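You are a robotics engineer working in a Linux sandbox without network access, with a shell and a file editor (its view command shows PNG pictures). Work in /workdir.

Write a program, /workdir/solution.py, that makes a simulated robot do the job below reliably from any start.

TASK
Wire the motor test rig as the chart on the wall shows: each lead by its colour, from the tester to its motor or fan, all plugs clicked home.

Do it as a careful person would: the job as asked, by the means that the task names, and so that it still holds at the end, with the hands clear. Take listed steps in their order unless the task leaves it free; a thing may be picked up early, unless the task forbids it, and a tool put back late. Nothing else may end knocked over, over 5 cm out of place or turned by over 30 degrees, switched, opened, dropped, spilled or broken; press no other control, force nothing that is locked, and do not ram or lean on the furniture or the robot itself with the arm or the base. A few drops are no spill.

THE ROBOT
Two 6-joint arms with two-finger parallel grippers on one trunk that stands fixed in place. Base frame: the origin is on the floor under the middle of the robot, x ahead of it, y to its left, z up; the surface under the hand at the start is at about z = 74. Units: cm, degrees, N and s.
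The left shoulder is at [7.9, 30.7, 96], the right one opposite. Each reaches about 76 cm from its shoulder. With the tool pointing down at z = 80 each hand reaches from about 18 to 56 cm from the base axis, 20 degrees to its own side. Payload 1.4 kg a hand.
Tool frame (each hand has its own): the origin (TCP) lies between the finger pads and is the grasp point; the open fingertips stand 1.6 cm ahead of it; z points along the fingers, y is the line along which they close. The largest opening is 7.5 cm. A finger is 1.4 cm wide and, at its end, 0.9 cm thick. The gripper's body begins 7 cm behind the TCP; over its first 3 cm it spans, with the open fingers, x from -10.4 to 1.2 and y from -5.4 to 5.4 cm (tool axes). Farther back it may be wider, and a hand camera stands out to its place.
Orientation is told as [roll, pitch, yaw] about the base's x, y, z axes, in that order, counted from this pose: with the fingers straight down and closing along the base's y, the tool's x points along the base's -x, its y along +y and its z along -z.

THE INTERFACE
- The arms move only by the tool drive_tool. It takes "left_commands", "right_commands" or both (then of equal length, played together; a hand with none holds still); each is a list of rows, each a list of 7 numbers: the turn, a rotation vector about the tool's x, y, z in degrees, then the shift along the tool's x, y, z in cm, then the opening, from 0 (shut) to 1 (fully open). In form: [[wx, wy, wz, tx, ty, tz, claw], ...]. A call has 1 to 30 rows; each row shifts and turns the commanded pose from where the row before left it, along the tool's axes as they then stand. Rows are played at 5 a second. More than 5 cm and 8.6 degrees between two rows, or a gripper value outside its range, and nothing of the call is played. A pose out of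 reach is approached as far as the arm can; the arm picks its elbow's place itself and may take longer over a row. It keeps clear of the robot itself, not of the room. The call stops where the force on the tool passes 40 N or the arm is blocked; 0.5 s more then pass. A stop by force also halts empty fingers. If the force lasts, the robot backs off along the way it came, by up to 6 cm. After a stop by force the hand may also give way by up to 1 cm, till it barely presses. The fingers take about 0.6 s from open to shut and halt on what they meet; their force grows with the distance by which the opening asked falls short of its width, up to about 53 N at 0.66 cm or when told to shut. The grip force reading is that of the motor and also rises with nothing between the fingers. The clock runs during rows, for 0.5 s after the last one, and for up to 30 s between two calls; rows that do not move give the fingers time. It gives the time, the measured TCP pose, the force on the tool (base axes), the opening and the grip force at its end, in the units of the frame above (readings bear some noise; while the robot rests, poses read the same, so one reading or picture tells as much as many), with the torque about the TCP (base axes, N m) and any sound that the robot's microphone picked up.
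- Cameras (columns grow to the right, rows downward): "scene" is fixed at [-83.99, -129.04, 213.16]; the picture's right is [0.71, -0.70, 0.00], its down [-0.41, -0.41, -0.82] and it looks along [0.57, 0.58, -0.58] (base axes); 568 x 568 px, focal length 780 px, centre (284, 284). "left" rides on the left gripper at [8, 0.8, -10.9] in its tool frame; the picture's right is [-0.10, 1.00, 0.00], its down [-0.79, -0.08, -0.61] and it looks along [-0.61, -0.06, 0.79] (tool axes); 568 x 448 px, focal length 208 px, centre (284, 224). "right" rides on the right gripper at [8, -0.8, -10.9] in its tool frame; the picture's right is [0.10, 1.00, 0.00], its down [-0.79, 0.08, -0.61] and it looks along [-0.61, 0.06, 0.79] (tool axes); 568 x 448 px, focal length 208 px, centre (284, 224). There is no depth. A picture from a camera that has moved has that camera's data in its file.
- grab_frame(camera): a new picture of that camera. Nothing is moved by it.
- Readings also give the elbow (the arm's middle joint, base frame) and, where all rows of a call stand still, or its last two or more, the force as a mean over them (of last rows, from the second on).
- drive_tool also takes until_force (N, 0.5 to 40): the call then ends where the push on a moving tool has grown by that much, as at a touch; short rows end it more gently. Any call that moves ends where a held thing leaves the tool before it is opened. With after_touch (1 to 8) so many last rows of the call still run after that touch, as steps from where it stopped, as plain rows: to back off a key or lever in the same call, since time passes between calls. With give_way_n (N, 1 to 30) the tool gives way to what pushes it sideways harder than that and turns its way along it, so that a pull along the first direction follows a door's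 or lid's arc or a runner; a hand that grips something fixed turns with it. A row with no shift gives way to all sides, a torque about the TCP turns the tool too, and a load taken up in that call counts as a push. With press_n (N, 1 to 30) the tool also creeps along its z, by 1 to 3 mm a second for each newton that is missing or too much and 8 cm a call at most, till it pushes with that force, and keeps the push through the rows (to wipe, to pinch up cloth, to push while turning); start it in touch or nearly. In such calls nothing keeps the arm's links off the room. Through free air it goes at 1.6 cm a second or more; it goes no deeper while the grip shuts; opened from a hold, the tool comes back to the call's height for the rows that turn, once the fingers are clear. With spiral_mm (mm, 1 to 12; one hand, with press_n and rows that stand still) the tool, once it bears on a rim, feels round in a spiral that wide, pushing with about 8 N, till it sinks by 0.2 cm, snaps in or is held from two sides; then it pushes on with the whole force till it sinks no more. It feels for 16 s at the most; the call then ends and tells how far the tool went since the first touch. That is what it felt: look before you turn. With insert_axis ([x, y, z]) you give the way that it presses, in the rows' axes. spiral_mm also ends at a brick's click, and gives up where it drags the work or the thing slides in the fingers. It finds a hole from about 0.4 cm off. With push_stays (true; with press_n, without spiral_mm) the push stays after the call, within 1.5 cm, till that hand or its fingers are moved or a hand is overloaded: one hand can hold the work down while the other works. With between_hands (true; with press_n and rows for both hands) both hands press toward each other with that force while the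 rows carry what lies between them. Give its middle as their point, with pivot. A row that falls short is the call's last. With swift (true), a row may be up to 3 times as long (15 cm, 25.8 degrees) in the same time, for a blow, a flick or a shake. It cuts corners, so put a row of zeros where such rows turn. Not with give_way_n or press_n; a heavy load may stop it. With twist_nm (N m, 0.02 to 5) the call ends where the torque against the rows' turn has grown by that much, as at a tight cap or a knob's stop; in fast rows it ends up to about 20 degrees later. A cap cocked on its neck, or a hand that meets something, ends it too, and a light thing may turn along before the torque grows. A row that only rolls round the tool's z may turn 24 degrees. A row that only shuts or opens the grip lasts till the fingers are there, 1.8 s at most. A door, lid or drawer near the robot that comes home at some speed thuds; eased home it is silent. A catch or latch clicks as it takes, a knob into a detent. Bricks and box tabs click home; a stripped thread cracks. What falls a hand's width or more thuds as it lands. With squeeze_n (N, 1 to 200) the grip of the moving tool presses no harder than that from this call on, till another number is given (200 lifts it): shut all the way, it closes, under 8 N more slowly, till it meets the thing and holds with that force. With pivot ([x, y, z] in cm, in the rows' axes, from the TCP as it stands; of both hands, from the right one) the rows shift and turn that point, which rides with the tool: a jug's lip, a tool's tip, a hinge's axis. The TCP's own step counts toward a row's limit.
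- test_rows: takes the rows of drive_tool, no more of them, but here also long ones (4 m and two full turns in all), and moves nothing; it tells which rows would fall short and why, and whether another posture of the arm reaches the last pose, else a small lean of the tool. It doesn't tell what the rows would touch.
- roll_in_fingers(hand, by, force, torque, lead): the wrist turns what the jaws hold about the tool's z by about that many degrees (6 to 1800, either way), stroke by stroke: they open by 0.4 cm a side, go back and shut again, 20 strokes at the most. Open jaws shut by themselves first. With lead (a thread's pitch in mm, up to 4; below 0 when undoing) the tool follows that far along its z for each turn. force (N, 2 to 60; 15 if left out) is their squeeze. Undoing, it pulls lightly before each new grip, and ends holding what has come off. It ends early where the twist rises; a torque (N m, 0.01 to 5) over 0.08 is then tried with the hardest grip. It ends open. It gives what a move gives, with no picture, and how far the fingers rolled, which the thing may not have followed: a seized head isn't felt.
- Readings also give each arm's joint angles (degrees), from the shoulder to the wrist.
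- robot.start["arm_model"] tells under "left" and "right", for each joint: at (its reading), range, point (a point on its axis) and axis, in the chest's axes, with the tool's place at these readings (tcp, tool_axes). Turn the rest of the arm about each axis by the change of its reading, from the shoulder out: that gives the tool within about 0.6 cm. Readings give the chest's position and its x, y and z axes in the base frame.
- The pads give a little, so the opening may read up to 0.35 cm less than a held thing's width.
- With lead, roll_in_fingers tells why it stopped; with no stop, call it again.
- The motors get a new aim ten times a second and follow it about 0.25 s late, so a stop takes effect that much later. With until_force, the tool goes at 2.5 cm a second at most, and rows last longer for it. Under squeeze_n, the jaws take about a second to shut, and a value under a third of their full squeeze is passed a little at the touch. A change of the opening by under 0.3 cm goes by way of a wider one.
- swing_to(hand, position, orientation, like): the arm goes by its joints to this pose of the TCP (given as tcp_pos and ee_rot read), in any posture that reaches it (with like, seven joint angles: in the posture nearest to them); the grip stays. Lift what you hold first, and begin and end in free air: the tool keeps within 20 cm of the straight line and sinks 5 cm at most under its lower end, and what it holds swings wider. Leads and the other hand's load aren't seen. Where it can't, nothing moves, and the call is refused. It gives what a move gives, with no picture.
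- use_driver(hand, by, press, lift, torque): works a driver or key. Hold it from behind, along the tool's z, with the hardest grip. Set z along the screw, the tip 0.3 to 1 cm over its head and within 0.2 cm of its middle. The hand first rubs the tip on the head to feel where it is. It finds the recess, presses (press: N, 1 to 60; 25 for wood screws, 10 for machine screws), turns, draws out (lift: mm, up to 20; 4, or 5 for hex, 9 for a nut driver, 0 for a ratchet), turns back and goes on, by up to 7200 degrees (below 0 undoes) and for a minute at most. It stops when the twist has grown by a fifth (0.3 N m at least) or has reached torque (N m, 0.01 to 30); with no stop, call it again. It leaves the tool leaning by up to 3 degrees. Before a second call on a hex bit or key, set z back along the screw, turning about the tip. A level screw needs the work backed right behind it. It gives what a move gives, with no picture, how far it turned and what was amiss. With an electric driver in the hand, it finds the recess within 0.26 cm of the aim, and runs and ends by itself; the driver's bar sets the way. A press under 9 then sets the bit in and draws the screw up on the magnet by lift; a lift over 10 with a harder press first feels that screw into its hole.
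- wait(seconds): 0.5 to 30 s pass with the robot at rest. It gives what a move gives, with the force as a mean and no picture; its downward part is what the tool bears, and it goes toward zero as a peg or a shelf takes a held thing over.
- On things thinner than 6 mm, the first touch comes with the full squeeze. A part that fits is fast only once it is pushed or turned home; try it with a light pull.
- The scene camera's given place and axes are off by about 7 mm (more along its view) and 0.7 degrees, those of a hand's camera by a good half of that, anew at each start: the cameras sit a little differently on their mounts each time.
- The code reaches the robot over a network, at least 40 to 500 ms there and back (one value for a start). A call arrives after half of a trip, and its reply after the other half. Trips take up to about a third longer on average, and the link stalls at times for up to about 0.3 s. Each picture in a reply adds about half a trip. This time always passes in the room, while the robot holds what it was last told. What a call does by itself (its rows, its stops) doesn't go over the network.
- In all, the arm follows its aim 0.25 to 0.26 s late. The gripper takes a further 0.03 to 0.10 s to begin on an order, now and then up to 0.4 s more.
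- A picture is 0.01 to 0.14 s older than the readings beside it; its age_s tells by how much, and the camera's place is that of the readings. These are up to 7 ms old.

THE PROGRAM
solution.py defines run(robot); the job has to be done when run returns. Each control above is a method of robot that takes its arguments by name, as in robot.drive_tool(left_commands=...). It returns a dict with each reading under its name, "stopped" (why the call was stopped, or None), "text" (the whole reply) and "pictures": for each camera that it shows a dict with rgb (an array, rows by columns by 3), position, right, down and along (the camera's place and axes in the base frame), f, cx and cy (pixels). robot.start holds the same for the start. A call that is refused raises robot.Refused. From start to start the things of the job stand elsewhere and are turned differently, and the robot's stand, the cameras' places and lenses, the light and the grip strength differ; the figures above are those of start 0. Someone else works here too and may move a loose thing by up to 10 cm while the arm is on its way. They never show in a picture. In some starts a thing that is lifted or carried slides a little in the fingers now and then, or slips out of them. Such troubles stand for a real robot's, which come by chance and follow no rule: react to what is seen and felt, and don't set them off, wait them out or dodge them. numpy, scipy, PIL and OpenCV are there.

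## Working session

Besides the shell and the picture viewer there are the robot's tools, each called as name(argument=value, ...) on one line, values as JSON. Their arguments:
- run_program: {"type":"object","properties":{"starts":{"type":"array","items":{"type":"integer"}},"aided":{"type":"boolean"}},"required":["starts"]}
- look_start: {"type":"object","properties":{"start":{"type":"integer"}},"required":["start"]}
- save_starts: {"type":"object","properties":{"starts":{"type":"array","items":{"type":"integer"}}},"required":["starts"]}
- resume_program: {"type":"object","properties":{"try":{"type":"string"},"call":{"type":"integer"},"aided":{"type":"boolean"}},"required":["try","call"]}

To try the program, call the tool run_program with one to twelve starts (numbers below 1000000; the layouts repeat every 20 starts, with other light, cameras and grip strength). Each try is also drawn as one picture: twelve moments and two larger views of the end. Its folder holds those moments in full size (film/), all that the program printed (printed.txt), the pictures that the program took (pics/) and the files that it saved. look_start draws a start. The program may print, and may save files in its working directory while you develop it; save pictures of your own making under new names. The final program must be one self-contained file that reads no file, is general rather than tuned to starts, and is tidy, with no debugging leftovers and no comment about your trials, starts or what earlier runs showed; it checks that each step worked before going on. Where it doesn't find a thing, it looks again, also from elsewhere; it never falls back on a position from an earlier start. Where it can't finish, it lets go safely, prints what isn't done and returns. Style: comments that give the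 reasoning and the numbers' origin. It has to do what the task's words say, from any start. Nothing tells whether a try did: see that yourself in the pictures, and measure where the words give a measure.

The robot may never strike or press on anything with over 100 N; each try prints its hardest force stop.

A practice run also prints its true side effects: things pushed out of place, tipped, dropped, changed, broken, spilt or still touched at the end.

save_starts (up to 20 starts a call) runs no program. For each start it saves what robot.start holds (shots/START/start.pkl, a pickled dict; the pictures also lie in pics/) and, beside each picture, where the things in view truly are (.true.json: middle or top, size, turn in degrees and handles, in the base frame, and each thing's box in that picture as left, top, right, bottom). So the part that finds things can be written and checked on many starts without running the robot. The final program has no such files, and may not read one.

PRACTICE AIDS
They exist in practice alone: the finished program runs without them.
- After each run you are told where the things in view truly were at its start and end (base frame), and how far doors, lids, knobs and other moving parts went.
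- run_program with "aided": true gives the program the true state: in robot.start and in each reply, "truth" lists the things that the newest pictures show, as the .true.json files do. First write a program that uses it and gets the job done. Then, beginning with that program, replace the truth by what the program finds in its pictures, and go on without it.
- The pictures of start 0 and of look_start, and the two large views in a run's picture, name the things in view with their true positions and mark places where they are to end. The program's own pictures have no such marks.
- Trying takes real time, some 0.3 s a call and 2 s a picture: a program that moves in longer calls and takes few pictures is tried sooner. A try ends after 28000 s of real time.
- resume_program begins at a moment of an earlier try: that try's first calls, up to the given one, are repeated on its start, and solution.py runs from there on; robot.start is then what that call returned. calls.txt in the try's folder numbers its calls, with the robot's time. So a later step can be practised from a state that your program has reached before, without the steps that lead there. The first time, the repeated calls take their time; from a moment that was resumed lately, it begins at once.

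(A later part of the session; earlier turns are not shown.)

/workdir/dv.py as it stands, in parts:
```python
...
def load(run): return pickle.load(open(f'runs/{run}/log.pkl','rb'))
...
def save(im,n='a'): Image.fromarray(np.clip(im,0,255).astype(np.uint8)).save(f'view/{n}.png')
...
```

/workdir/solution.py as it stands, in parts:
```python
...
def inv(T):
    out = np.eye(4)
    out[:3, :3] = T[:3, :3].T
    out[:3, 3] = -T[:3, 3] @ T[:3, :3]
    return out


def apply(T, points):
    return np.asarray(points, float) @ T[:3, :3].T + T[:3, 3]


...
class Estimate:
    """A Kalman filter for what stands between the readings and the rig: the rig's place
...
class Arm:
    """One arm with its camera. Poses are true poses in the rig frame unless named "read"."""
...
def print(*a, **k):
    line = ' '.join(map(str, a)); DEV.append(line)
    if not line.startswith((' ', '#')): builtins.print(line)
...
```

```bash
cd /workdir && python3 - <<'EOF'
import json,pickle,numpy as np
from PIL import Image,ImageDraw
import solution as S
st=pickle.load(open('shots/17/start.pkl','rb'))
class R: start=st
arm=S.Arm(R,'right',S.Estimate())
print(arm.chain.at, arm.chain.limits.T)
P=S.apply(arm.chain.chest,arm.chain.points); print(P, arm.chain.axes); print(S.apply(S.inv(arm.read),P))
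j=json.load(open('shots/17/pics/000_scene.json'))
C=np.array(j['position']); Rm=np.array([j['right'],j['down'],j['along']]); f=j['f']
def px(p): c=Rm@(np.array(p)-C); return (c[:2]/c[2]*f+284)*3
im=Image.open('shots/17/pics/000_scene.png').convert('RGB').resize((1704,1704),Image.LANCZOS).point(lambda v:int(255*(v/255)**0.55)); d=ImageDraw.Draw(im)
for p in S.apply(arm.read,S.HAND_POINTS): u=px(p); d.ellipse([*(u-3),*(u+3)],fill=(255,0,0))
for k,p in enumerate(P): u=px(p); d.ellipse([*(u-5),*(u+5)],fill=(0,255,0)); d.text(tuple(u+6),str(k+1),fill=(255,255,0))
im.crop((450,0,1400,850)).save('view/a.png')
EOF
grep -h -B12 -A3 "forearm leant" runs/017_start13/printed.txt | cut -c1-220 | head -40
```

```text
[40.69 10.08 89.42 80.18 89.84 40.77] [[-148.  -88.    2.  -88.    2. -118.]
 [ 173.  118.  175.   88.  178.  118.]]
[[  5.99 -30.01  91.91]
 [  7.5  -28.7   96.  ]
 [ 11.01 -25.69 121.99]
 [ 30.08  -9.29 123.87]
 [ 33.11  -6.69 116.49]
 [ 30.12  -9.25 112.94]] [[ 0.    0.    1.  ]
 [-0.65  0.76  0.  ]
 [-0.65  0.76  0.  ]
 [-0.65  0.76  0.  ]
 [-0.76 -0.65 -0.01]
 [ 0.    0.01 -1.  ]]
[[ 19.77 -20.94   7.78]
 [ 18.25 -19.6    3.7 ]
 [ 14.7  -16.45 -22.27]
 [ -4.34  -0.01 -24.03]
 [ -7.35   2.56 -16.63]
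 [ -4.36  -0.02 -13.1 ]]
  #4 calibrate -> (True, array([ 0.16,  0.19,  0.76,  0.17,  0.07, -0.1 ]))
   #6 look r ok tool [-7.03  5.47 16.18] [ -3.5 -32.6   2.5] corr [ 9.05  7.54 -0.92] [-2.9  1.9  0.5]
  #6 begin -> ({'X': 'red', 'Y': 'green', 'Z': 'blue', 'E': 'yellow', 'FAN': 'white'}, array([40.44, -8.17, 78.01,  0.66]))
   #8 look r ok tool [-9.3  -7.96 12.87] [-0.9 -3.  -0.2] corr [0.14 0.18 0.41] [ 0.2 -0.3 -0.8]
  #16 calibrate -> (True, array([ 0.05,  0.26,  1.05,  0.04, -0.02,  0.03]))
   #18 look l ok tool [-9.06 25.31 12.71] [ 0.9 -2.7  2.8] corr [-1.27  0.91 -0.25] [0.8 2.6 3.3]
  #18 survey -> 4 views r(-6,-13,20 s0.6) r(-8,-8,20 s0.5) g(-13,20,-20 s0.5) g(-11,25,-20 s0.5) b(-15,-20,-34 s0.6) b(-18,-25,-33 s0.5) y(-4,16,3 s0.4) y(-5,21,5 s0.4) w(-5,1,12 s0.4) w(-6,7,11 s0.4)
  #18 plan -> ('blue', -36) caught br rb_ awkward rgbw 1s
#20 t34 hoist <right blue [-14.97 -20.37  -3.31] [ -0.1  -1.4 -33.8] s0.61 lean -18 back -0.2 turn 0> -36
   #22 look r ok tool [-14.47 -20.33   6.31] [  0.7  17.9 -33.3] corr [ 0.29  0.24 -0.05] [ 0.5 -0.2  0.1]
   #22 follow blue [-14.93 -20.33  -3.67] [  1.3  -4.8 -33.3] s0.77 share 0.83 rel [0.38 0.25 9.98] TRUE [26.0, -29.0, 74.6] yaw -33 tilt 89
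   #22 follow blue [-14.94 -20.32  -3.59] [  1.2  -4.1 -33.3] s0.75 share 0.83 rel [0.4  0.25 9.9 ] TRUE [26.0, -29.0, 74.6] yaw -33 tilt 89
   #23  the right forearm leant on something, up to 20 N
   #24 look r NOT LOCATED tool [-14.87 -20.35   0.38] [  0.1  18.5 -33.3] corr [ 0.05 -0.09 -0.02] [-0.   0.2  0.1]
   #24 follow blue [-15.17 -20.36  -3.73] [  2.2  -4.2 -33.4] s0.70 share 0.96 rel [0.25 0.18 4.11] TRUE [26.0, -29.0, 74.6] yaw -33 tilt 89
   #25  the right forearm leant on something, up to 45 N 
blue lead: the hand didn't get down to the plug
   #26  the right forearm leant on something, up to 19 N 
  #35 survey -> 3 views r(-6,-13,20 s0.6) r(-8,-8,20 s0.5) g(-13,21,-19 s0.4) g(-11,26,-18 s0.3) b(-18,-25,-33 s0.6) b(-15,-20,-33 s0.6) y(-5,21,4 s0.4) y(-4,16,5 s0.4) w(-5,1,12 s0.5) w(-6,7,11 s0.4)
  #35 plan -> ('green', 31) caught br rb_ awkward rgbw 1s
#37 t62 hoist <left green [-11.19  25.74  -4.1 ] [  1.8   2.6 -17.5] s0.29 lean 0 back 0.2 turn 0> 31
```

View /workdir/view/a.png

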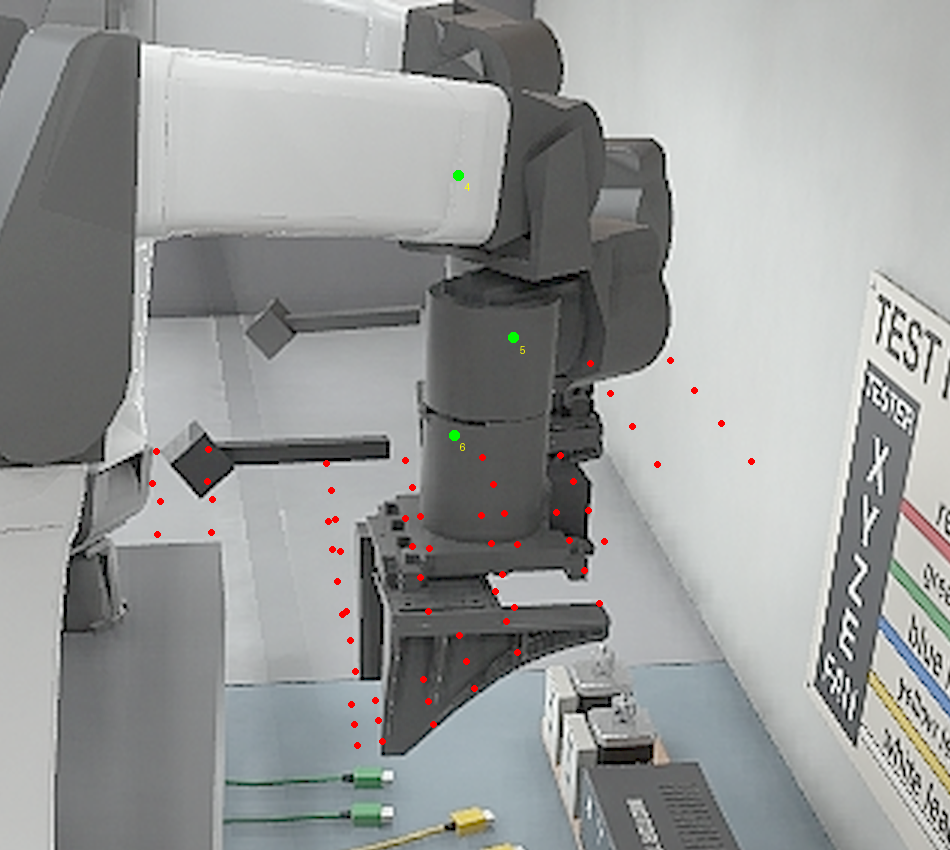

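```bash
cd /workdir; ls; wc -l src/*.py; cat src/c_job.py
```

```text
ba0.py
ba1.py
ba2.py
ba3.py
c1.py
c10.py
c11.py
c12.py
c2.py
c3.py
c4.py
c4b.py
c5.py
c6.py
c7.py
c8.py
c9.py
cal1.pkl
cases.pkl
det.py
ds.py
dv.py
edg.py
exp1.py
exp2.py
exp3.py
exp4.py
exp5.py
exp6.py
exp7.py
f.sh
h1.py
hs.py
ih.py
inhand.pkl
ins.py
k1.py
k2.py
k3.py
ld.py
lf.sh
lib0.py
m1.py
m2.py
m3.py
mk.sh
mont.py
montage.py
mp.py
p1.py
p2.py
picks.pkl
pics
pk.py
pk2.py
plugs4.pkl
pr.py
prof.out
prof.py
ps.py
r1.py
reg4.pkl
rigm.py
runs
shots
solution.py
src
src_v1
src_v2
src_v3
src_v4
src_v5
start0
sub.py
sv.py
t1.py
t2.py
t3.py
t4.py
top.py
top2.py
true4.pkl
view
z1.py
   765 src/a_vision.py
   312 src/b_arm.py
   763 src/c_job.py
   110 src/dev.py
  1950 total


# --------------------------------------------------------------------------
# How the hand holds a plug
# --------------------------------------------------------------------------

# The corners (tool x, z) with which a finger touches things: its straight back edge, its tip,
# then the steps of its sloping edge. The first step stands 3.3 cm out.
FINGER_CORNERS = np.array([(0.55, 0, -3.0), (0.45, 0, 1.68), (-0.8, 0, 1.55), (-3.3, 0, 0.55), (-5.2, 0, -1.6),
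                           (-7.1, 0, -3.7)])
FINGER_EDGE = np.vstack([np.linspace(a, b, 15) for a, b in zip(FINGER_CORNERS, FINGER_CORNERS[1:4])])
# So a plug only gets home if it is held at its rear by fingers that lean toward the socket.
# At 50 degrees that step is 2.55 cm ahead of the TCP and stays 0.35 cm behind the body's
# front; a few degrees more would bring the camera down onto the leads on the mat.
PLUGGING_LEAN, PLUGGING_BACK = 50.0, 1.8
LEANS = (40, 20, 0, -9, -18)  # for taking a plug from above; leaning back, the hand gets closer to the rig
LOW, HIGH = 0.2, 0.5   # fingertips over the mat: on a clear mat, and clearing a cable
READY = 2.7            # opening round a plug; it fits between the tester's plugs, 3.7 cm apart
HOVER = 6.0            # over the grasp: the fingertips clear plugs that are in their sockets


def hold(lean, back, gap):
    """The tool's pose in the frame of a lying plug: leaning toward its nose, the TCP `back`
    behind its middle and the fingers' lowest point `gap` over its underside."""
    T = pose((-back, 0, 0), pitch=-lean) @ DOWN
    return shifted(T, (0, 0, gap - BODY[2] / 2 - apply(T, FINGER_CORNERS)[:, 2].min()))


def hand_points():
    """Points on the outside of the ready hand, with its camera and the wrist's motors, in the tool frame."""
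    fingers = [corner + (0, y, 0) for corner in FINGER_CORNERS for y in np.linspace(-1, 1, 3) * (2.5 - corner[2] / 4)]
    palm = itertools.product(np.linspace(-10.4, 1.2, 4), np.linspace(-5.4, 5.4, 4), (-7, -10))
    camera = itertools.product((6.8, 9.2), (-2, 2), (-9.7, -12.1))
    wrist = itertools.product((-16, -12), np.linspace(-7, 7, 4), (-14,))
    return np.array([*fingers, *palm, *camera, *wrist])


HAND_POINTS = hand_points()


def meets_rig(tool, filled):
    """Whether the hand would touch the rig (its board reaches from y = -32.5 to 27, the
    motors' pulleys to z = 6.5, the fan to 8.8) or a plug in its socket; with 4 mm to spare."""
    x, y, z = apply(tool, HAND_POINTS).T
    top = np.where(abs(y - SOCKETS["load", "FAN"][0]) < 3.5, 8.8, np.where(x > 1, 6.5, RIG_TOP))
    hit = (x > -0.4) & (y > -33) & (y < 27.5) & (z < top + 0.4)
    for socket in filled:
        hit |= (x > -BODY[0] - BOOT - 0.4) & (abs(y - SOCKETS[socket][0]) < 1.2) & (z < 1)
    return hit.any()


def grid(T, xs, ys, zs):
    return apply(T, np.stack(np.meshgrid(*(np.arange(low, high + 0.01, 0.2) for low, high in (xs, ys, zs))),
                             -1).reshape(-1, 3))


def at_socket(socket, gap, height=0.0):
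    """A plug's pose with its tip `gap` before a socket."""
    return pose((-TIP - gap, SOCKETS[socket][0], height))


class Grasp(namedtuple("Grasp", "arm plug lean back turn")):
    """A way to take a lying plug; with `turn` = 180 the hand faces its tail."""

    @classmethod
    def for_plugging(cls, arm, plug):
        return cls(arm, plug, PLUGGING_LEAN, PLUGGING_BACK, 0)

    @classmethod
    def from_above(cls, arm, plug, lean, turn=0, ahead=0.0):
        pad = apply(hold(lean, 0, 0), (-0.15, 0, 1.15))[0]  # the middle of the part that grips
        return cls(arm, plug, lean, pad - ahead, turn)

    def tool(self, T, gap=HIGH):
        """For plugging, the hand follows a plug whose tail is propped up."""
        pitch = dip(T) if self.lean == PLUGGING_LEAN and dip(T) > CLEAR_DIP else 0
        return level(T) @ pose(pitch=pitch, yaw=self.turn) @ hold(self.lean, self.back, gap)

    def footprint(self, height, ys=(-2.2, -1.8, -1.4, -1.1, 1.1, 1.4, 1.8, 2.2)):
        """Where the fingers come within `height` of the mat as they go down and close."""
        points = apply(self.tool(self.plug.T, LOW), np.vstack([FINGER_EDGE + (0, y, 0) for y in ys]))
        return points[points[:, 2] < points[:, 2].min() - LOW + height]

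    def cable_beside(self, bench):
        return bench.taken(self.footprint(CABLE + 0.3)) > 0.03

    def hindrance(self, bench, raised):
        """A cost for what lies in the fingers' way: little for a cable on the mat, which they can
        clear; much for a plug, and for a cable that they would trap and carry off. The leads
        of the `raised` colours hang from sockets."""
        others = [colour for colour in COLOURS if colour != self.plug.colour]
        T, low = level(self.plug.T), self.footprint(BODY[2] + 0.1)
        beside = [apply(inv(plug.T), low) for plug in bench.plugs if plug is not self.plug]
        return (0.3 * self.cable_beside(bench)
                + 6 * any(((abs(p[:, 0] - 0.1) < 1.8) & (abs(p[:, 1]) < 0.85)).any() for p in beside)
                + 4 * ramp(bench.taken(grid(T, (-0.8, 0.8), (-0.4, 0.4), (0, 0)), others), 0.05, 0.2)
                + 3 * ramp(bench.hanging(grid(T, (-1.5, 2.0), (-1.8, 1.8), (0.7, 2.7)), set(raised) & set(others)),
                           0.01, 0.06))


# --------------------------------------------------------------------------
# The order of work
# --------------------------------------------------------------------------

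LENGTH = 38  # of a lead; left to itself it lies in a U with both plugs side by side
SPAN = 32    # with its plugs farther apart than this it is taut
SLACK = 25   # up to here the springy cable doesn't drag the one plug after the other
APART = 7    # between the plugs of a lead that is laid aside: room for a finger, and for scatter
ACROSS = 15  # so far beyond the robot's middle each arm can take a plug
MAT_Y = (-41, 37)

# A lead as the plan sees it: the y range of its loose plugs and of its sockets, whether one end
# is in already, whether it has to be laid better first, how often it was laid anew, and a cost
# for starting with it now.
Lead = namedtuple("Lead", "lying lane begun awkward laid delay")


def gap_between(a, b):
    return max(a[0] - b[1], b[0] - a[1])


def passes(start, end, y):
    return (y - start) * (y - end) < 0


def covered(lying, lane):
    """How surely (0 to 1) the loop of a lead plugged in at `lane` lies on or by these plugs."""
    return min(max((4 - gap_between(lying, lane)) / 2.5, 0), 1)


def outline(plugs):
    """The area that a loose lead's U takes up behind its plugs; its bend is often out of sight."""
    along = sum(plug.T[:2, 0] for plug in plugs)
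    along = along / (np.linalg.norm(along) + 1e-9)
    return cv2.convexHull(np.float32([plug.place[:2] - back * along + aside * along[::-1] * (1, -1)
                                      for plug in plugs for back in (0, LENGTH / 2) for aside in (-0.3, 0.3)]))


def first_move(leads, done, caught, under, middle):
    """(colour, None) to plug a lead in, or (colour, y) to lay it aside there.

    A plugged lead lies over whatever is loose in front of its sockets, and such a plug can
    hardly be got out without pulling on it. So this searches for the cheapest way in which each
    lead finds its lane clear; taking a plug once more counts about 1. `done`: the lanes of
    finished leads. (a, b) is in `caught` if a, drawn along the mat, may take b with it, and in
    `under` if a lies beneath b. `middle`: the y before the robot's middle."""
    lanes, room = [lead.lane for lead in leads.values()] + done, 5 + APART / 2
    edges = sorted({round(y) for lane in lanes for y in (lane[1] + room, lane[0] - room)})
    slots = [*edges, edges[-1] + APART - 1, edges[-1] + APART + 4]
    tick = itertools.count()
    queue, settled = [(0, 0, {colour: lead.lying for colour, lead in leads.items()}, None)], set()
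    while True:
        cost, _, lying, first = heapq.heappop(queue)
        if not lying:
            return first
        if tuple(lying.items()) in settled:
            continue
        settled.add(tuple(lying.items()))
        untouched = {colour for colour in lying if lying[colour] is leads[colour].lying}
        looped = done + [lead.lane for colour, lead in leads.items() if colour not in lying]
        for colour, here in lying.items():
            lead, rest = leads[colour], {other: there for other, there in lying.items() if other != colour}
            pairs = {(colour, other) for other in untouched if colour in untouched}
            # The first plug goes to the nearer socket; the other shouldn't be dragged, least onto a loop.
            stretch, nearer = min((max(abs(y - here[0]), abs(y - here[1])) * (not lead.begun), y) for y in lead.lane)
            dragged = [nearer + SLACK * np.sign(here[0] - nearer)] * 2
            way = (min(here[0], lead.lane[0]), max(here[1], lead.lane[1]))
            moves = [(None, rest, 7 * sum(covered(there, lead.lane) for there in rest.values())
                      + 5 * bool(pairs & caught) + 2 * (lead.awkward and colour in untouched)
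                      + 0.15 * sum(gap_between(way, there) < 0 for there in rest.values())
                      + 0.3 * max(0, stretch - SLACK)
                      + 3 * (stretch > SLACK + 2) * max((covered(dragged, lane) for lane in looped), default=0)
                      + sum(min(ends) < middle - ACROSS and max(ends) > middle + ACROSS for ends in zip(here, lead.lane)))]
            for y in () if lead.begun else [*slots, round(sum(here) / 2)]:
                slot = (y - APART / 2, y + APART / 2)
                # High up an arm gets only half as far across.
                within_reach = (here[1] > middle - ACROSS and y > middle - ACROSS / 2
                                or here[0] < middle + ACROSS and y < middle + ACROSS / 2)
                if within_reach and all(gap_between(slot, there) > 3.5 for there in rest.values()):
                    moves.append((y, {**lying, colour: slot},
                                  1.5 + lead.laid + abs(y - sum(here) / 2) / 100 + 1.2 * bool(pairs & under)
                                  + 0.15 * max(0, MAT_Y[0] - slot[0], slot[1] - MAT_Y[1])
                                  + 3 * max((covered(slot, lane) for lane in looped), default=0)))
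            for y, after, extra in moves:
                heapq.heappush(queue, (cost + extra + (0 if first else lead.delay), next(tick), after,
                                       first or (colour, y)))


# --------------------------------------------------------------------------
# The job
# --------------------------------------------------------------------------

# Poses in the base frame for the left arm; the right arm's are their mirror images.
PARKED = (27, 46, 100, 0)  # x, y, z and lean
FIRST_LOOKS = ((34, 2, 95, 35), (33, 10, 95, 35), (34, -5, 95, 35), (33, 18, 95, 35))
LOOKOUTS = ((32, 16, 91, 5), (35, 1, 90, 10), (32, 31, 91, 0), (40, 22, 90, 0), (40, 6, 90, 0), (28, 12, 94, -12),
            (28, 28, 94, -12))
ROBOT_FRONT = 17.5  # below z = 88 the robot's own frame reaches to a centimetre short of this
# How a plug's tip is offered to a socket, try after try: so far aside, sliding down between these
# heights. The mouth leads it in from 2 mm off, and on the flat face it slides down by itself.
OFFERS = ((0, 0.25, 0.1), (0, 0.6, -0.45), (0.25, 0.45, -0.3), (-0.25, 0.45, -0.3))
HANG = MAT_Z + LENGTH + 5  # held this high, a lead hangs clear of the others
LANDS_X = -5.0             # where its lower plug is set down: near the rig, with room to swing
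PATIENCE = 14       # setbacks after which a lead is given up


class Job:
    def __init__(self, robot):
        self.estimate = Estimate()
        self.arms = [Arm(robot, side, self.estimate) for side in ("left", "right")]
        self.active = None
        self.chart = {}                                  # channel: colour
        self.filled = set()                              # sockets with their plug clicked home
        self.loose = {colour: [] for colour in COLOURS}  # plugs as last seen
        self.bench = None
        self.held = None                                 # (colour, pose in the tool frame)
        self.anchor = None                               # where the held lead's other end is
        self.setbacks = Counter()
        self.tipped = Counter()                          # tries to tip a plug off its side
        self.failed = []                                 # grasps that didn't work
        self.laid = []                                   # leads laid anew, each over those before

    def sockets(self, colour):
        return [socket for socket in SOCKETS if self.chart[socket[1]] == colour]

    def open_sockets(self, colour):
        return [socket for socket in self.sockets(colour) if socket not in self.filled]

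    def other_end(self, plug):
        """Where the other end of this plug's lead is; the plug's own place if that isn't known."""
        ends = ([at_socket(socket, 0)[:3, 3] for socket in self.sockets(plug.colour) if socket in self.filled]
                + [other.place for other in self.loose[plug.colour] if other is not plug])
        return (ends or [plug.place])[0]

    # ---- moving about and looking

    def rise(self, arm):
        """Straight up, till the hand is over the rig and the leads."""
        if arm.tool[2, 3] < RIG_TOP:
            arm.go(shifted(arm.tool, (-0.5, 0, RIG_TOP + 2 - arm.tool[2, 3])))

    def use(self, arm):
        """Makes this the working arm; the other waits at its side."""
        if arm is self.active:
            return
        other = self.arms[1 - arm.index]
        self.rise(other)
        other.station(PARKED)
        self.active = arm
        for place in ((32, 14, 96, 10), (30, 28, 92, 0), (34, 4, 90, 0)):
            if not arm.calibrated:
                arm.claw = 1.0
                arm.station(place)
                arm.calibrate()

    def begin(self):
        """Finds the rig and reads the chart."""
        guesses = [(dx, 0, 0, yaw) for yaw in (0, -8, 8) for dx in (0, -4, 4)]
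        found = False
        for arm, place in itertools.product(self.arms[::-1], FIRST_LOOKS):
            self.use(arm)
            arm.station(place)
            view = arm.look(starts=guesses[:1] if found else guesses)
< truncated lines 354-556 >
        on_side = Plug(colour, here, 0).on_side
        self.tipped[colour] += on_side
        roll = 60 * (-1) ** self.tipped[colour] * on_side
        for _, T in spots:
            T = T @ pose(roll=roll) @ inv(level(here)) @ here
            tool = T @ inv(held)
            lowest = min(apply(tool, HAND_POINTS)[:, 2].min(), apply(T, PLUG_CORNERS)[:, 2].min())
            if not self.blocked(tool) and arm.strain(tool) < 1:
                yield shifted(T, (0, 0, MAT_Z + 0.25 - lowest))

    # ---- handling

    def pick(self, grasp):
        """Takes the plug, steering by the hand's camera, and lifts it clear."""
        arm, plug = grasp.arm, grasp.plug
        gap = HIGH if grasp.cable_beside(self.bench) or grasp.lean != PLUGGING_LEAN else LOW
        arm.claw = (READY + 0.6) / OPENING
        above = shifted(grasp.tool(plug.T), (0, 0, HOVER + 2))
        self.failed.append(grasp)
        if not arm.go(shifted(above, (0, 0, 1)), above):
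            raise Setback("the hand didn't get over the plug")
        view = arm.look(self.filled)
        there = self.find(view, plug.colour, plug.place)
        seen = min(there, key=lambda other: np.linalg.norm(other.place - plug.place), default=None)
        guesses = [other for other in [seen, plug] if other and abs(wrap(heading(other.T) - heading(plug.T))) < 25]
        seen = max(filter(None, (follow_plug(view, guess, [0.4, 0.4, 0.4, 6, 6, 6]) for guess in guesses)),
                   key=score, default=None)
        if not seen or seen.score < 0.42 or (seen.on_side and grasp.lean == PLUGGING_LEAN):
            raise Setback("the plug isn't as it was")
        sightings = [np.array([view.eye, seen.place])]
        seen = triangulate(seen, sightings)
        for height in (1.8, 0, 0, 0):
            arm.claw = READY / OPENING
            if not arm.nudge(shifted(grasp.tool(seen.T, gap), (0, 0, height))):
                raise Setback("the hand didn't get down to the plug")
            view = arm.look(self.filled)
            # Over so short a way the joints are more exact than the far labels: what was seen moves along.
            sightings = [apply(arm.correction, line) for line in sightings]
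            seen = Plug(plug.colour, arm.correction @ seen.T, seen.score)
            # Down at the mat, a cable may hide the plug from the camera; the last sight then holds.
            again = follow_plug(view, seen, [0.3, 0.2, 0.2, 2, 1, 3])
            if again:
                sightings[2:] = [(view.eye, again.place)]
                seen = triangulate(again, sightings)
            off = (arm.tool - grasp.tool(seen.T, gap))[:3, 3] @ level(seen.T)[:3, :3]
            if not height and ((abs(off) < (0.17, 0.35, 0.17)).all() or arm.bearing > 10):
                break
        if off[2] > 0.4:
            raise Setback("the fingers rest on something")
        # The pads put the plug in their middle and square to them; it keeps its height and its dip,
        # which counts only beyond the few degrees that a picture can tell.
        held = inv(arm.tool) @ level(seen.T) @ pose(pitch=dip(seen.T) * (abs(dip(seen.T)) > CLEAR_DIP))
        held[1, 3] = 0
        square = inv(hold(grasp.lean, 0, 0)) @ pose(yaw=grasp.turn)
        held[:3, :3] = (square @ pose(pitch=dip(square.T @ held)))[:3, :3]
        arm.grip(0)
        # The pads give, so the opening reads 0.1 to 0.2 cm less than the body's width.
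        across = [k for k in (1, 2) if -0.33 < arm.width - BODY[k] < 0.05]
        if not across:
            raise Setback("the fingers didn't close on the plug alone")
        self.held, self.anchor = (plug.colour, held @ pose(roll=90 * (across == [2]))), self.other_end(plug)
        self.loose[plug.colour].remove(plug)
        self.carry(arm, [shifted(arm.tool @ held, (-0.5, 0, HOVER))])

    def carry(self, arm, way, step=2.5):
        """Moves the held plug through these poses."""
        width = arm.width
        through = arm.go(*(T @ inv(self.held[1]) for T in way), step=step)
        if arm.width < width - 0.3:
            self.held = None
            raise Setback("the plug slipped out")
        if not through:
            raise Setback("the hand was stopped on its way")

    def arc(self, arm, *ending):
        """A way for the held plug to the poses `ending`, or None. It goes in a high arc over the
        lead's other end, which keeps the cable in the air: else it would plough through the
        other leads. It stays in front of the rig, where a plug that slips out can be got back."""
        anchor = self.anchor
        start, end = arm.tool @ self.held[1], shifted(ending[0], (0, 0, max(0, 2.5 - ending[0][2, 3])))
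        turn, travel = to_step(inv(start) @ end)[3:], np.linalg.norm(end[:3, 3] - start[:3, 3])
        for radius in (SPAN - 5, SPAN - 14, 0):
            way = []
            for t in np.linspace(0, 1, 5):
                T = start @ from_step(np.r_[0, 0, 0, turn * t])
                x, y, z = start[:3, 3] * (1 - t) + end[:3, 3] * t
                x = np.clip(x, -12, -8) if radius else x
                height = np.sqrt(max(0, radius ** 2 - (x - anchor[0]) ** 2 - (y - anchor[1]) ** 2))
                T[:3, 3] = x, y, max(z, anchor[2] + min(height, HOVER + travel))
                way.append(T)
            way += [shifted(end, (way[-1][0, 3] - end[0, 3], 0, 2)), end, *ending]
            if arm.can_go(*(T @ inv(self.held[1]) for T in way)):
                return way
        return None

    def lay_down(self, arm, aim):
        """Lays the held plug on the mat near y = `aim`. Tells whether there was a way."""
        colour = self.held[0]
        for T in itertools.islice(self.landing(arm, aim), 0, 40, 2):
            way = self.arc(arm, T)
            if way:
                self.carry(arm, way[:-1] + [shifted(T, (0, 0, 1.5))])
                arm.look(self.filled, self.held[1])
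                arm.nudge(T @ inv(self.held[1]))
                self.loose[colour].append(Plug(colour, T, 0))
                self.release(arm)
                return True
        return False

    def release(self, arm):
        self.held = None
        if arm.claw < READY / OPENING - 0.1:
            arm.grip(READY - 0.3)
        self.rise(arm)

    def let_go(self, arm):
        """Frees the hand after a setback: a plug is laid on a clear spot, or else set down here."""
        try:
            if self.held and self.lay_down(arm, arm.tool[1, 3]):
                return
        except Setback:
            pass
        if self.held:
            tool = shifted(arm.tool, (min(0, -7 - arm.tool[0, 3]), 0, 0))
            arm.go(tool, shifted(tool, (0, 0, MAT_Z + 1.2 - apply(tool, HAND_POINTS)[:, 2].min())), until_force=15)
        self.release(arm)

    def shift(self, grasp, aim):
        self.pick(grasp)
        if not self.lay_down(grasp.arm, aim):
            raise Setback("there is no better place for the plug")

    def hoist(self, grasp, aim):
        arm, colour, side = grasp.arm, grasp.plug.colour, self.curl(grasp.plug)
        tools = self.hoisting(grasp, aim)
        self.pick(grasp)
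        self.laid.append(colour)
        way = [tool @ self.held[1] for tool in tools]
        self.carry(arm, way[:3], step=2)
        self.carry(arm, way[3:4], step=1)
        arm.rest(3)  # for the swing to die down
        self.carry(arm, way[4:], step=1)
        partner = Plug(colour, pose((LANDS_X - 3, aim + side * APART / 2, LYING_Z)), 0)
        self.anchor, y = partner.place, aim - side * APART / 2
        over = grasp.tool(pose((LANDS_X - 5, y, MAT_Z + 10)))
        if not self.blocked(over) and arm.can_go(over):
            self.carry(arm, [over @ self.held[1]], step=1.5)
            partner = (self.find(arm.look(self.filled, self.held[1]), colour) or [partner])[0]
        self.loose[colour], self.anchor = [partner], partner.place
        if not self.lay_down(arm, side * min(side * y, side * partner.place[1] - APART + 1.5)):
            raise Setback("there is no place for the plug")

    def tug(self, grasp, pull):
        """Pinches the cable on the mat and draws it along itself; its plug follows."""
        arm, (colour, T) = grasp.arm, (grasp.plug.colour, grasp.plug.T)
        self.failed.append(grasp)
        arm.claw = 2.2 / OPENING
        arm.go(shifted(grasp.tool(T), (0, 0, HOVER + 3)), shifted(grasp.tool(T), (0, 0, 3)))
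        near = [shifted(other, (0, 0, T[2, 3] - other[2, 3]))
                for other in Bench([arm.look(self.filled)], self.bench.plugs).cable(colour)]
        closest = min(near, key=lambda other: np.linalg.norm((other - T)[:3, 3]), default=None)
        if closest is None or np.linalg.norm((closest - T)[:3, 3]) > 2:
            raise Setback("the cable isn't where it was")
        tool = grasp.tool(shifted(T, (0, 1, 0) * ((closest - T)[:3, 3] @ T[:3, :3]) @ T[:3, :3].T), 0)
        arm.nudge(shifted(tool, (0, 0, 1)))
        arm.nudge(shifted(tool, (0, 0, -0.25)))  # just onto the mat
        arm.grip(0)
        if not 0.08 < arm.width < CABLE + 0.1:
            raise Setback("the fingers didn't close on the cable alone")
        arm.go(shifted(tool, (0, 0, 1)), shifted(tool, pull + (0, 0, 1)), step=1.5)
        self.release(arm)

    def check_hold(self, arm, taken):
        """Looks at the rig and at the plug in the hand, which may have slid since it was taken."""
        view = arm.look(self.filled, taken)
        tool = view.cam @ inv(arm.mount)
        fits = [(*fit_plug(view, tool @ taken, [0.06, 0.015, 0.2 + abs(z), 1, 0.5, 0.3], (0, 0, z, 0, 0, 0)), z)
                for z in (0, -0.3, -0.6, 0.3)]
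        T, _, _ = max(fits, key=lambda fit: fit[1] - 0.15 * abs(fit[2]))
        self.held = self.held[0], inv(tool) @ T

    def plug_in(self, grasp, socket):
        arm = grasp.arm
        self.pick(grasp)
        taken = self.held[1]
        in_hand = Plug(grasp.plug.colour, hold(grasp.lean, grasp.back, LOW) @ taken, 0)
        if in_hand.on_side or dip(in_hand.T) < -CLEAR_DIP - 2:
            raise Setback("the plug sits askew in the fingers")
        # The plug comes down close to the rig, where no neighbour's cable can cross before it.
        way = self.arc(arm, at_socket(socket, 2.2, 2.0))
        if not way:
            raise Setback("the arm can't get to the socket")
        self.carry(arm, way)
        for aside, top, bottom in OFFERS:
            def tool(gap, height):
                return shifted(at_socket(socket, gap, height), (0, aside, 0)) @ inv(self.held[1])

            for gap in (1.2, 0.7, 0.4):
                self.check_hold(arm, taken)
                arm.nudge(tool(gap, top))
            if arm.press([tool(-0.5, top), tool(-0.6, bottom)], tool(-NOSE[0], 0), at_socket(socket, -TIP)[:3, 3]):
                self.filled.add(socket)
                return self.release(arm)
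            self.carry(arm, [at_socket(socket, 1.8, 0.3)], step=0.6)
        raise Setback("the plug didn't click home")

    def do_best(self, colour, *kinds):
        """Goes the cheapest way that the arm can. `kinds`: the ways of each kind, with what
        those of the next kind cost at least, which are only worked out if need be."""
        ways = []
        for kind, limit in kinds:
            ways = sorted(ways + list(kind), key=lambda way: way[0])
            for cost, grasp, action, goal in [way for way in ways if way[0] < limit][:30]:
                self.use(grasp.arm)
                # Tried 6 mm nearer to the robot, as the closer look may move the goal.
                tool = shifted(grasp.tool(grasp.plug.T), (-0.6, 0, 0))
                way = [shifted(tool, (0, 0, HOVER + 3)), tool, shifted(tool, (-0.5, 0, HOVER))]
                if action == self.plug_in:
                    way += [grasp.tool(at_socket(goal, 3.5, 2.5)), grasp.tool(at_socket(goal, -NOSE[0]))]
                if grasp.arm.can_go(*way):
                    action(grasp, goal)
                    if action != self.tug:
                        self.failed.pop()
                    self.setbacks[colour] += 0.4 * (action != self.plug_in)
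                    return
            ways = [way for way in ways if way[0] >= limit]
        raise Setback("no plug is within reach" if self.loose[colour] else "no loose plug is to be seen")

    # ---- checking

    def popped(self):
        return any(arm.heard["pop"] for arm in self.arms)

    def inspect(self):
        """Looks at all plugged sockets from above and notes those whose plug is out."""
        for arm in self.arms:
            arm.heard["pop"] = 0
        for y in (17, 0, -20):
            sockets = [socket for socket in self.filled if abs(SOCKETS[socket][0] - y) < 8.5]
            if sockets:
                arm = self.arms[int(y < self.middle)]
                self.use(arm)
                arm.claw = 1.0
                arm.go(pose((-3, y, 9), pitch=-20) @ DOWN)
                view = arm.look(self.filled)
                for socket in sockets:
                    if not self.seated(view, socket):
                        self.filled.remove(socket)

    def seated(self, view, socket):
        colour, home = self.chart[socket[1]], at_socket(socket, -NOSE[0])
        T, fit = max((fit_plug(view, home, [0.6, 0.1, 0.05, 1, 1, 2], (x, 0, 0, 0, 0, 0)) for x in (0, -0.5)),
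                     key=lambda result: result[1])
        # A plug that only rests in the mouth stands out by the length of its nose.
        return colour_share(view, colour, T) > 0.3 and T[0, 3] - home[0, 3] > -0.7 * NOSE[0]

    def run(self):
        self.begin()
        while True:
            self.survey(COLOURS, 5)
            move = self.plan()
            if move is None:
                before = len(self.filled)
                self.inspect()
                if len(self.filled) == before:
                    return
                continue
            colour, slot = move
            try:
                if not self.loose[colour]:
                    self.survey([colour], 10)
                plugs = self.loose[colour]
                self.do_best(colour, (self.ways_to_plug(colour) if slot is None else self.ways_to_hoist(colour, slot), 2.1),
                             ((way for plug in plugs for way in self.ways_to_shift(plug)), 5.5),
                             (self.ways_to_tug(colour, plugs), 20))
            except Setback as setback:
                print(f"{colour} lead: {setback}")
                self.setbacks[colour] += 1
                self.let_go(self.active)
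            if self.popped():
                self.inspect()

    def finish(self):
        for arm in sorted(self.arms, key=lambda arm: arm is not self.active):
            self.let_go(arm)
            arm.station(PARKED)


def run(robot):
    job = Job(robot)
    try:
        job.run()
    except (Setback, robot.Refused) as reason:
        print(f"Stopped: {reason}")
    job.finish()
    left = [f"{end} {channel}" for end, channel in SOCKETS if (end, channel) not in job.filled]
    print("Not plugged in: " + ", ".join(left) if left else "All ten plugs are clicked home.")
```

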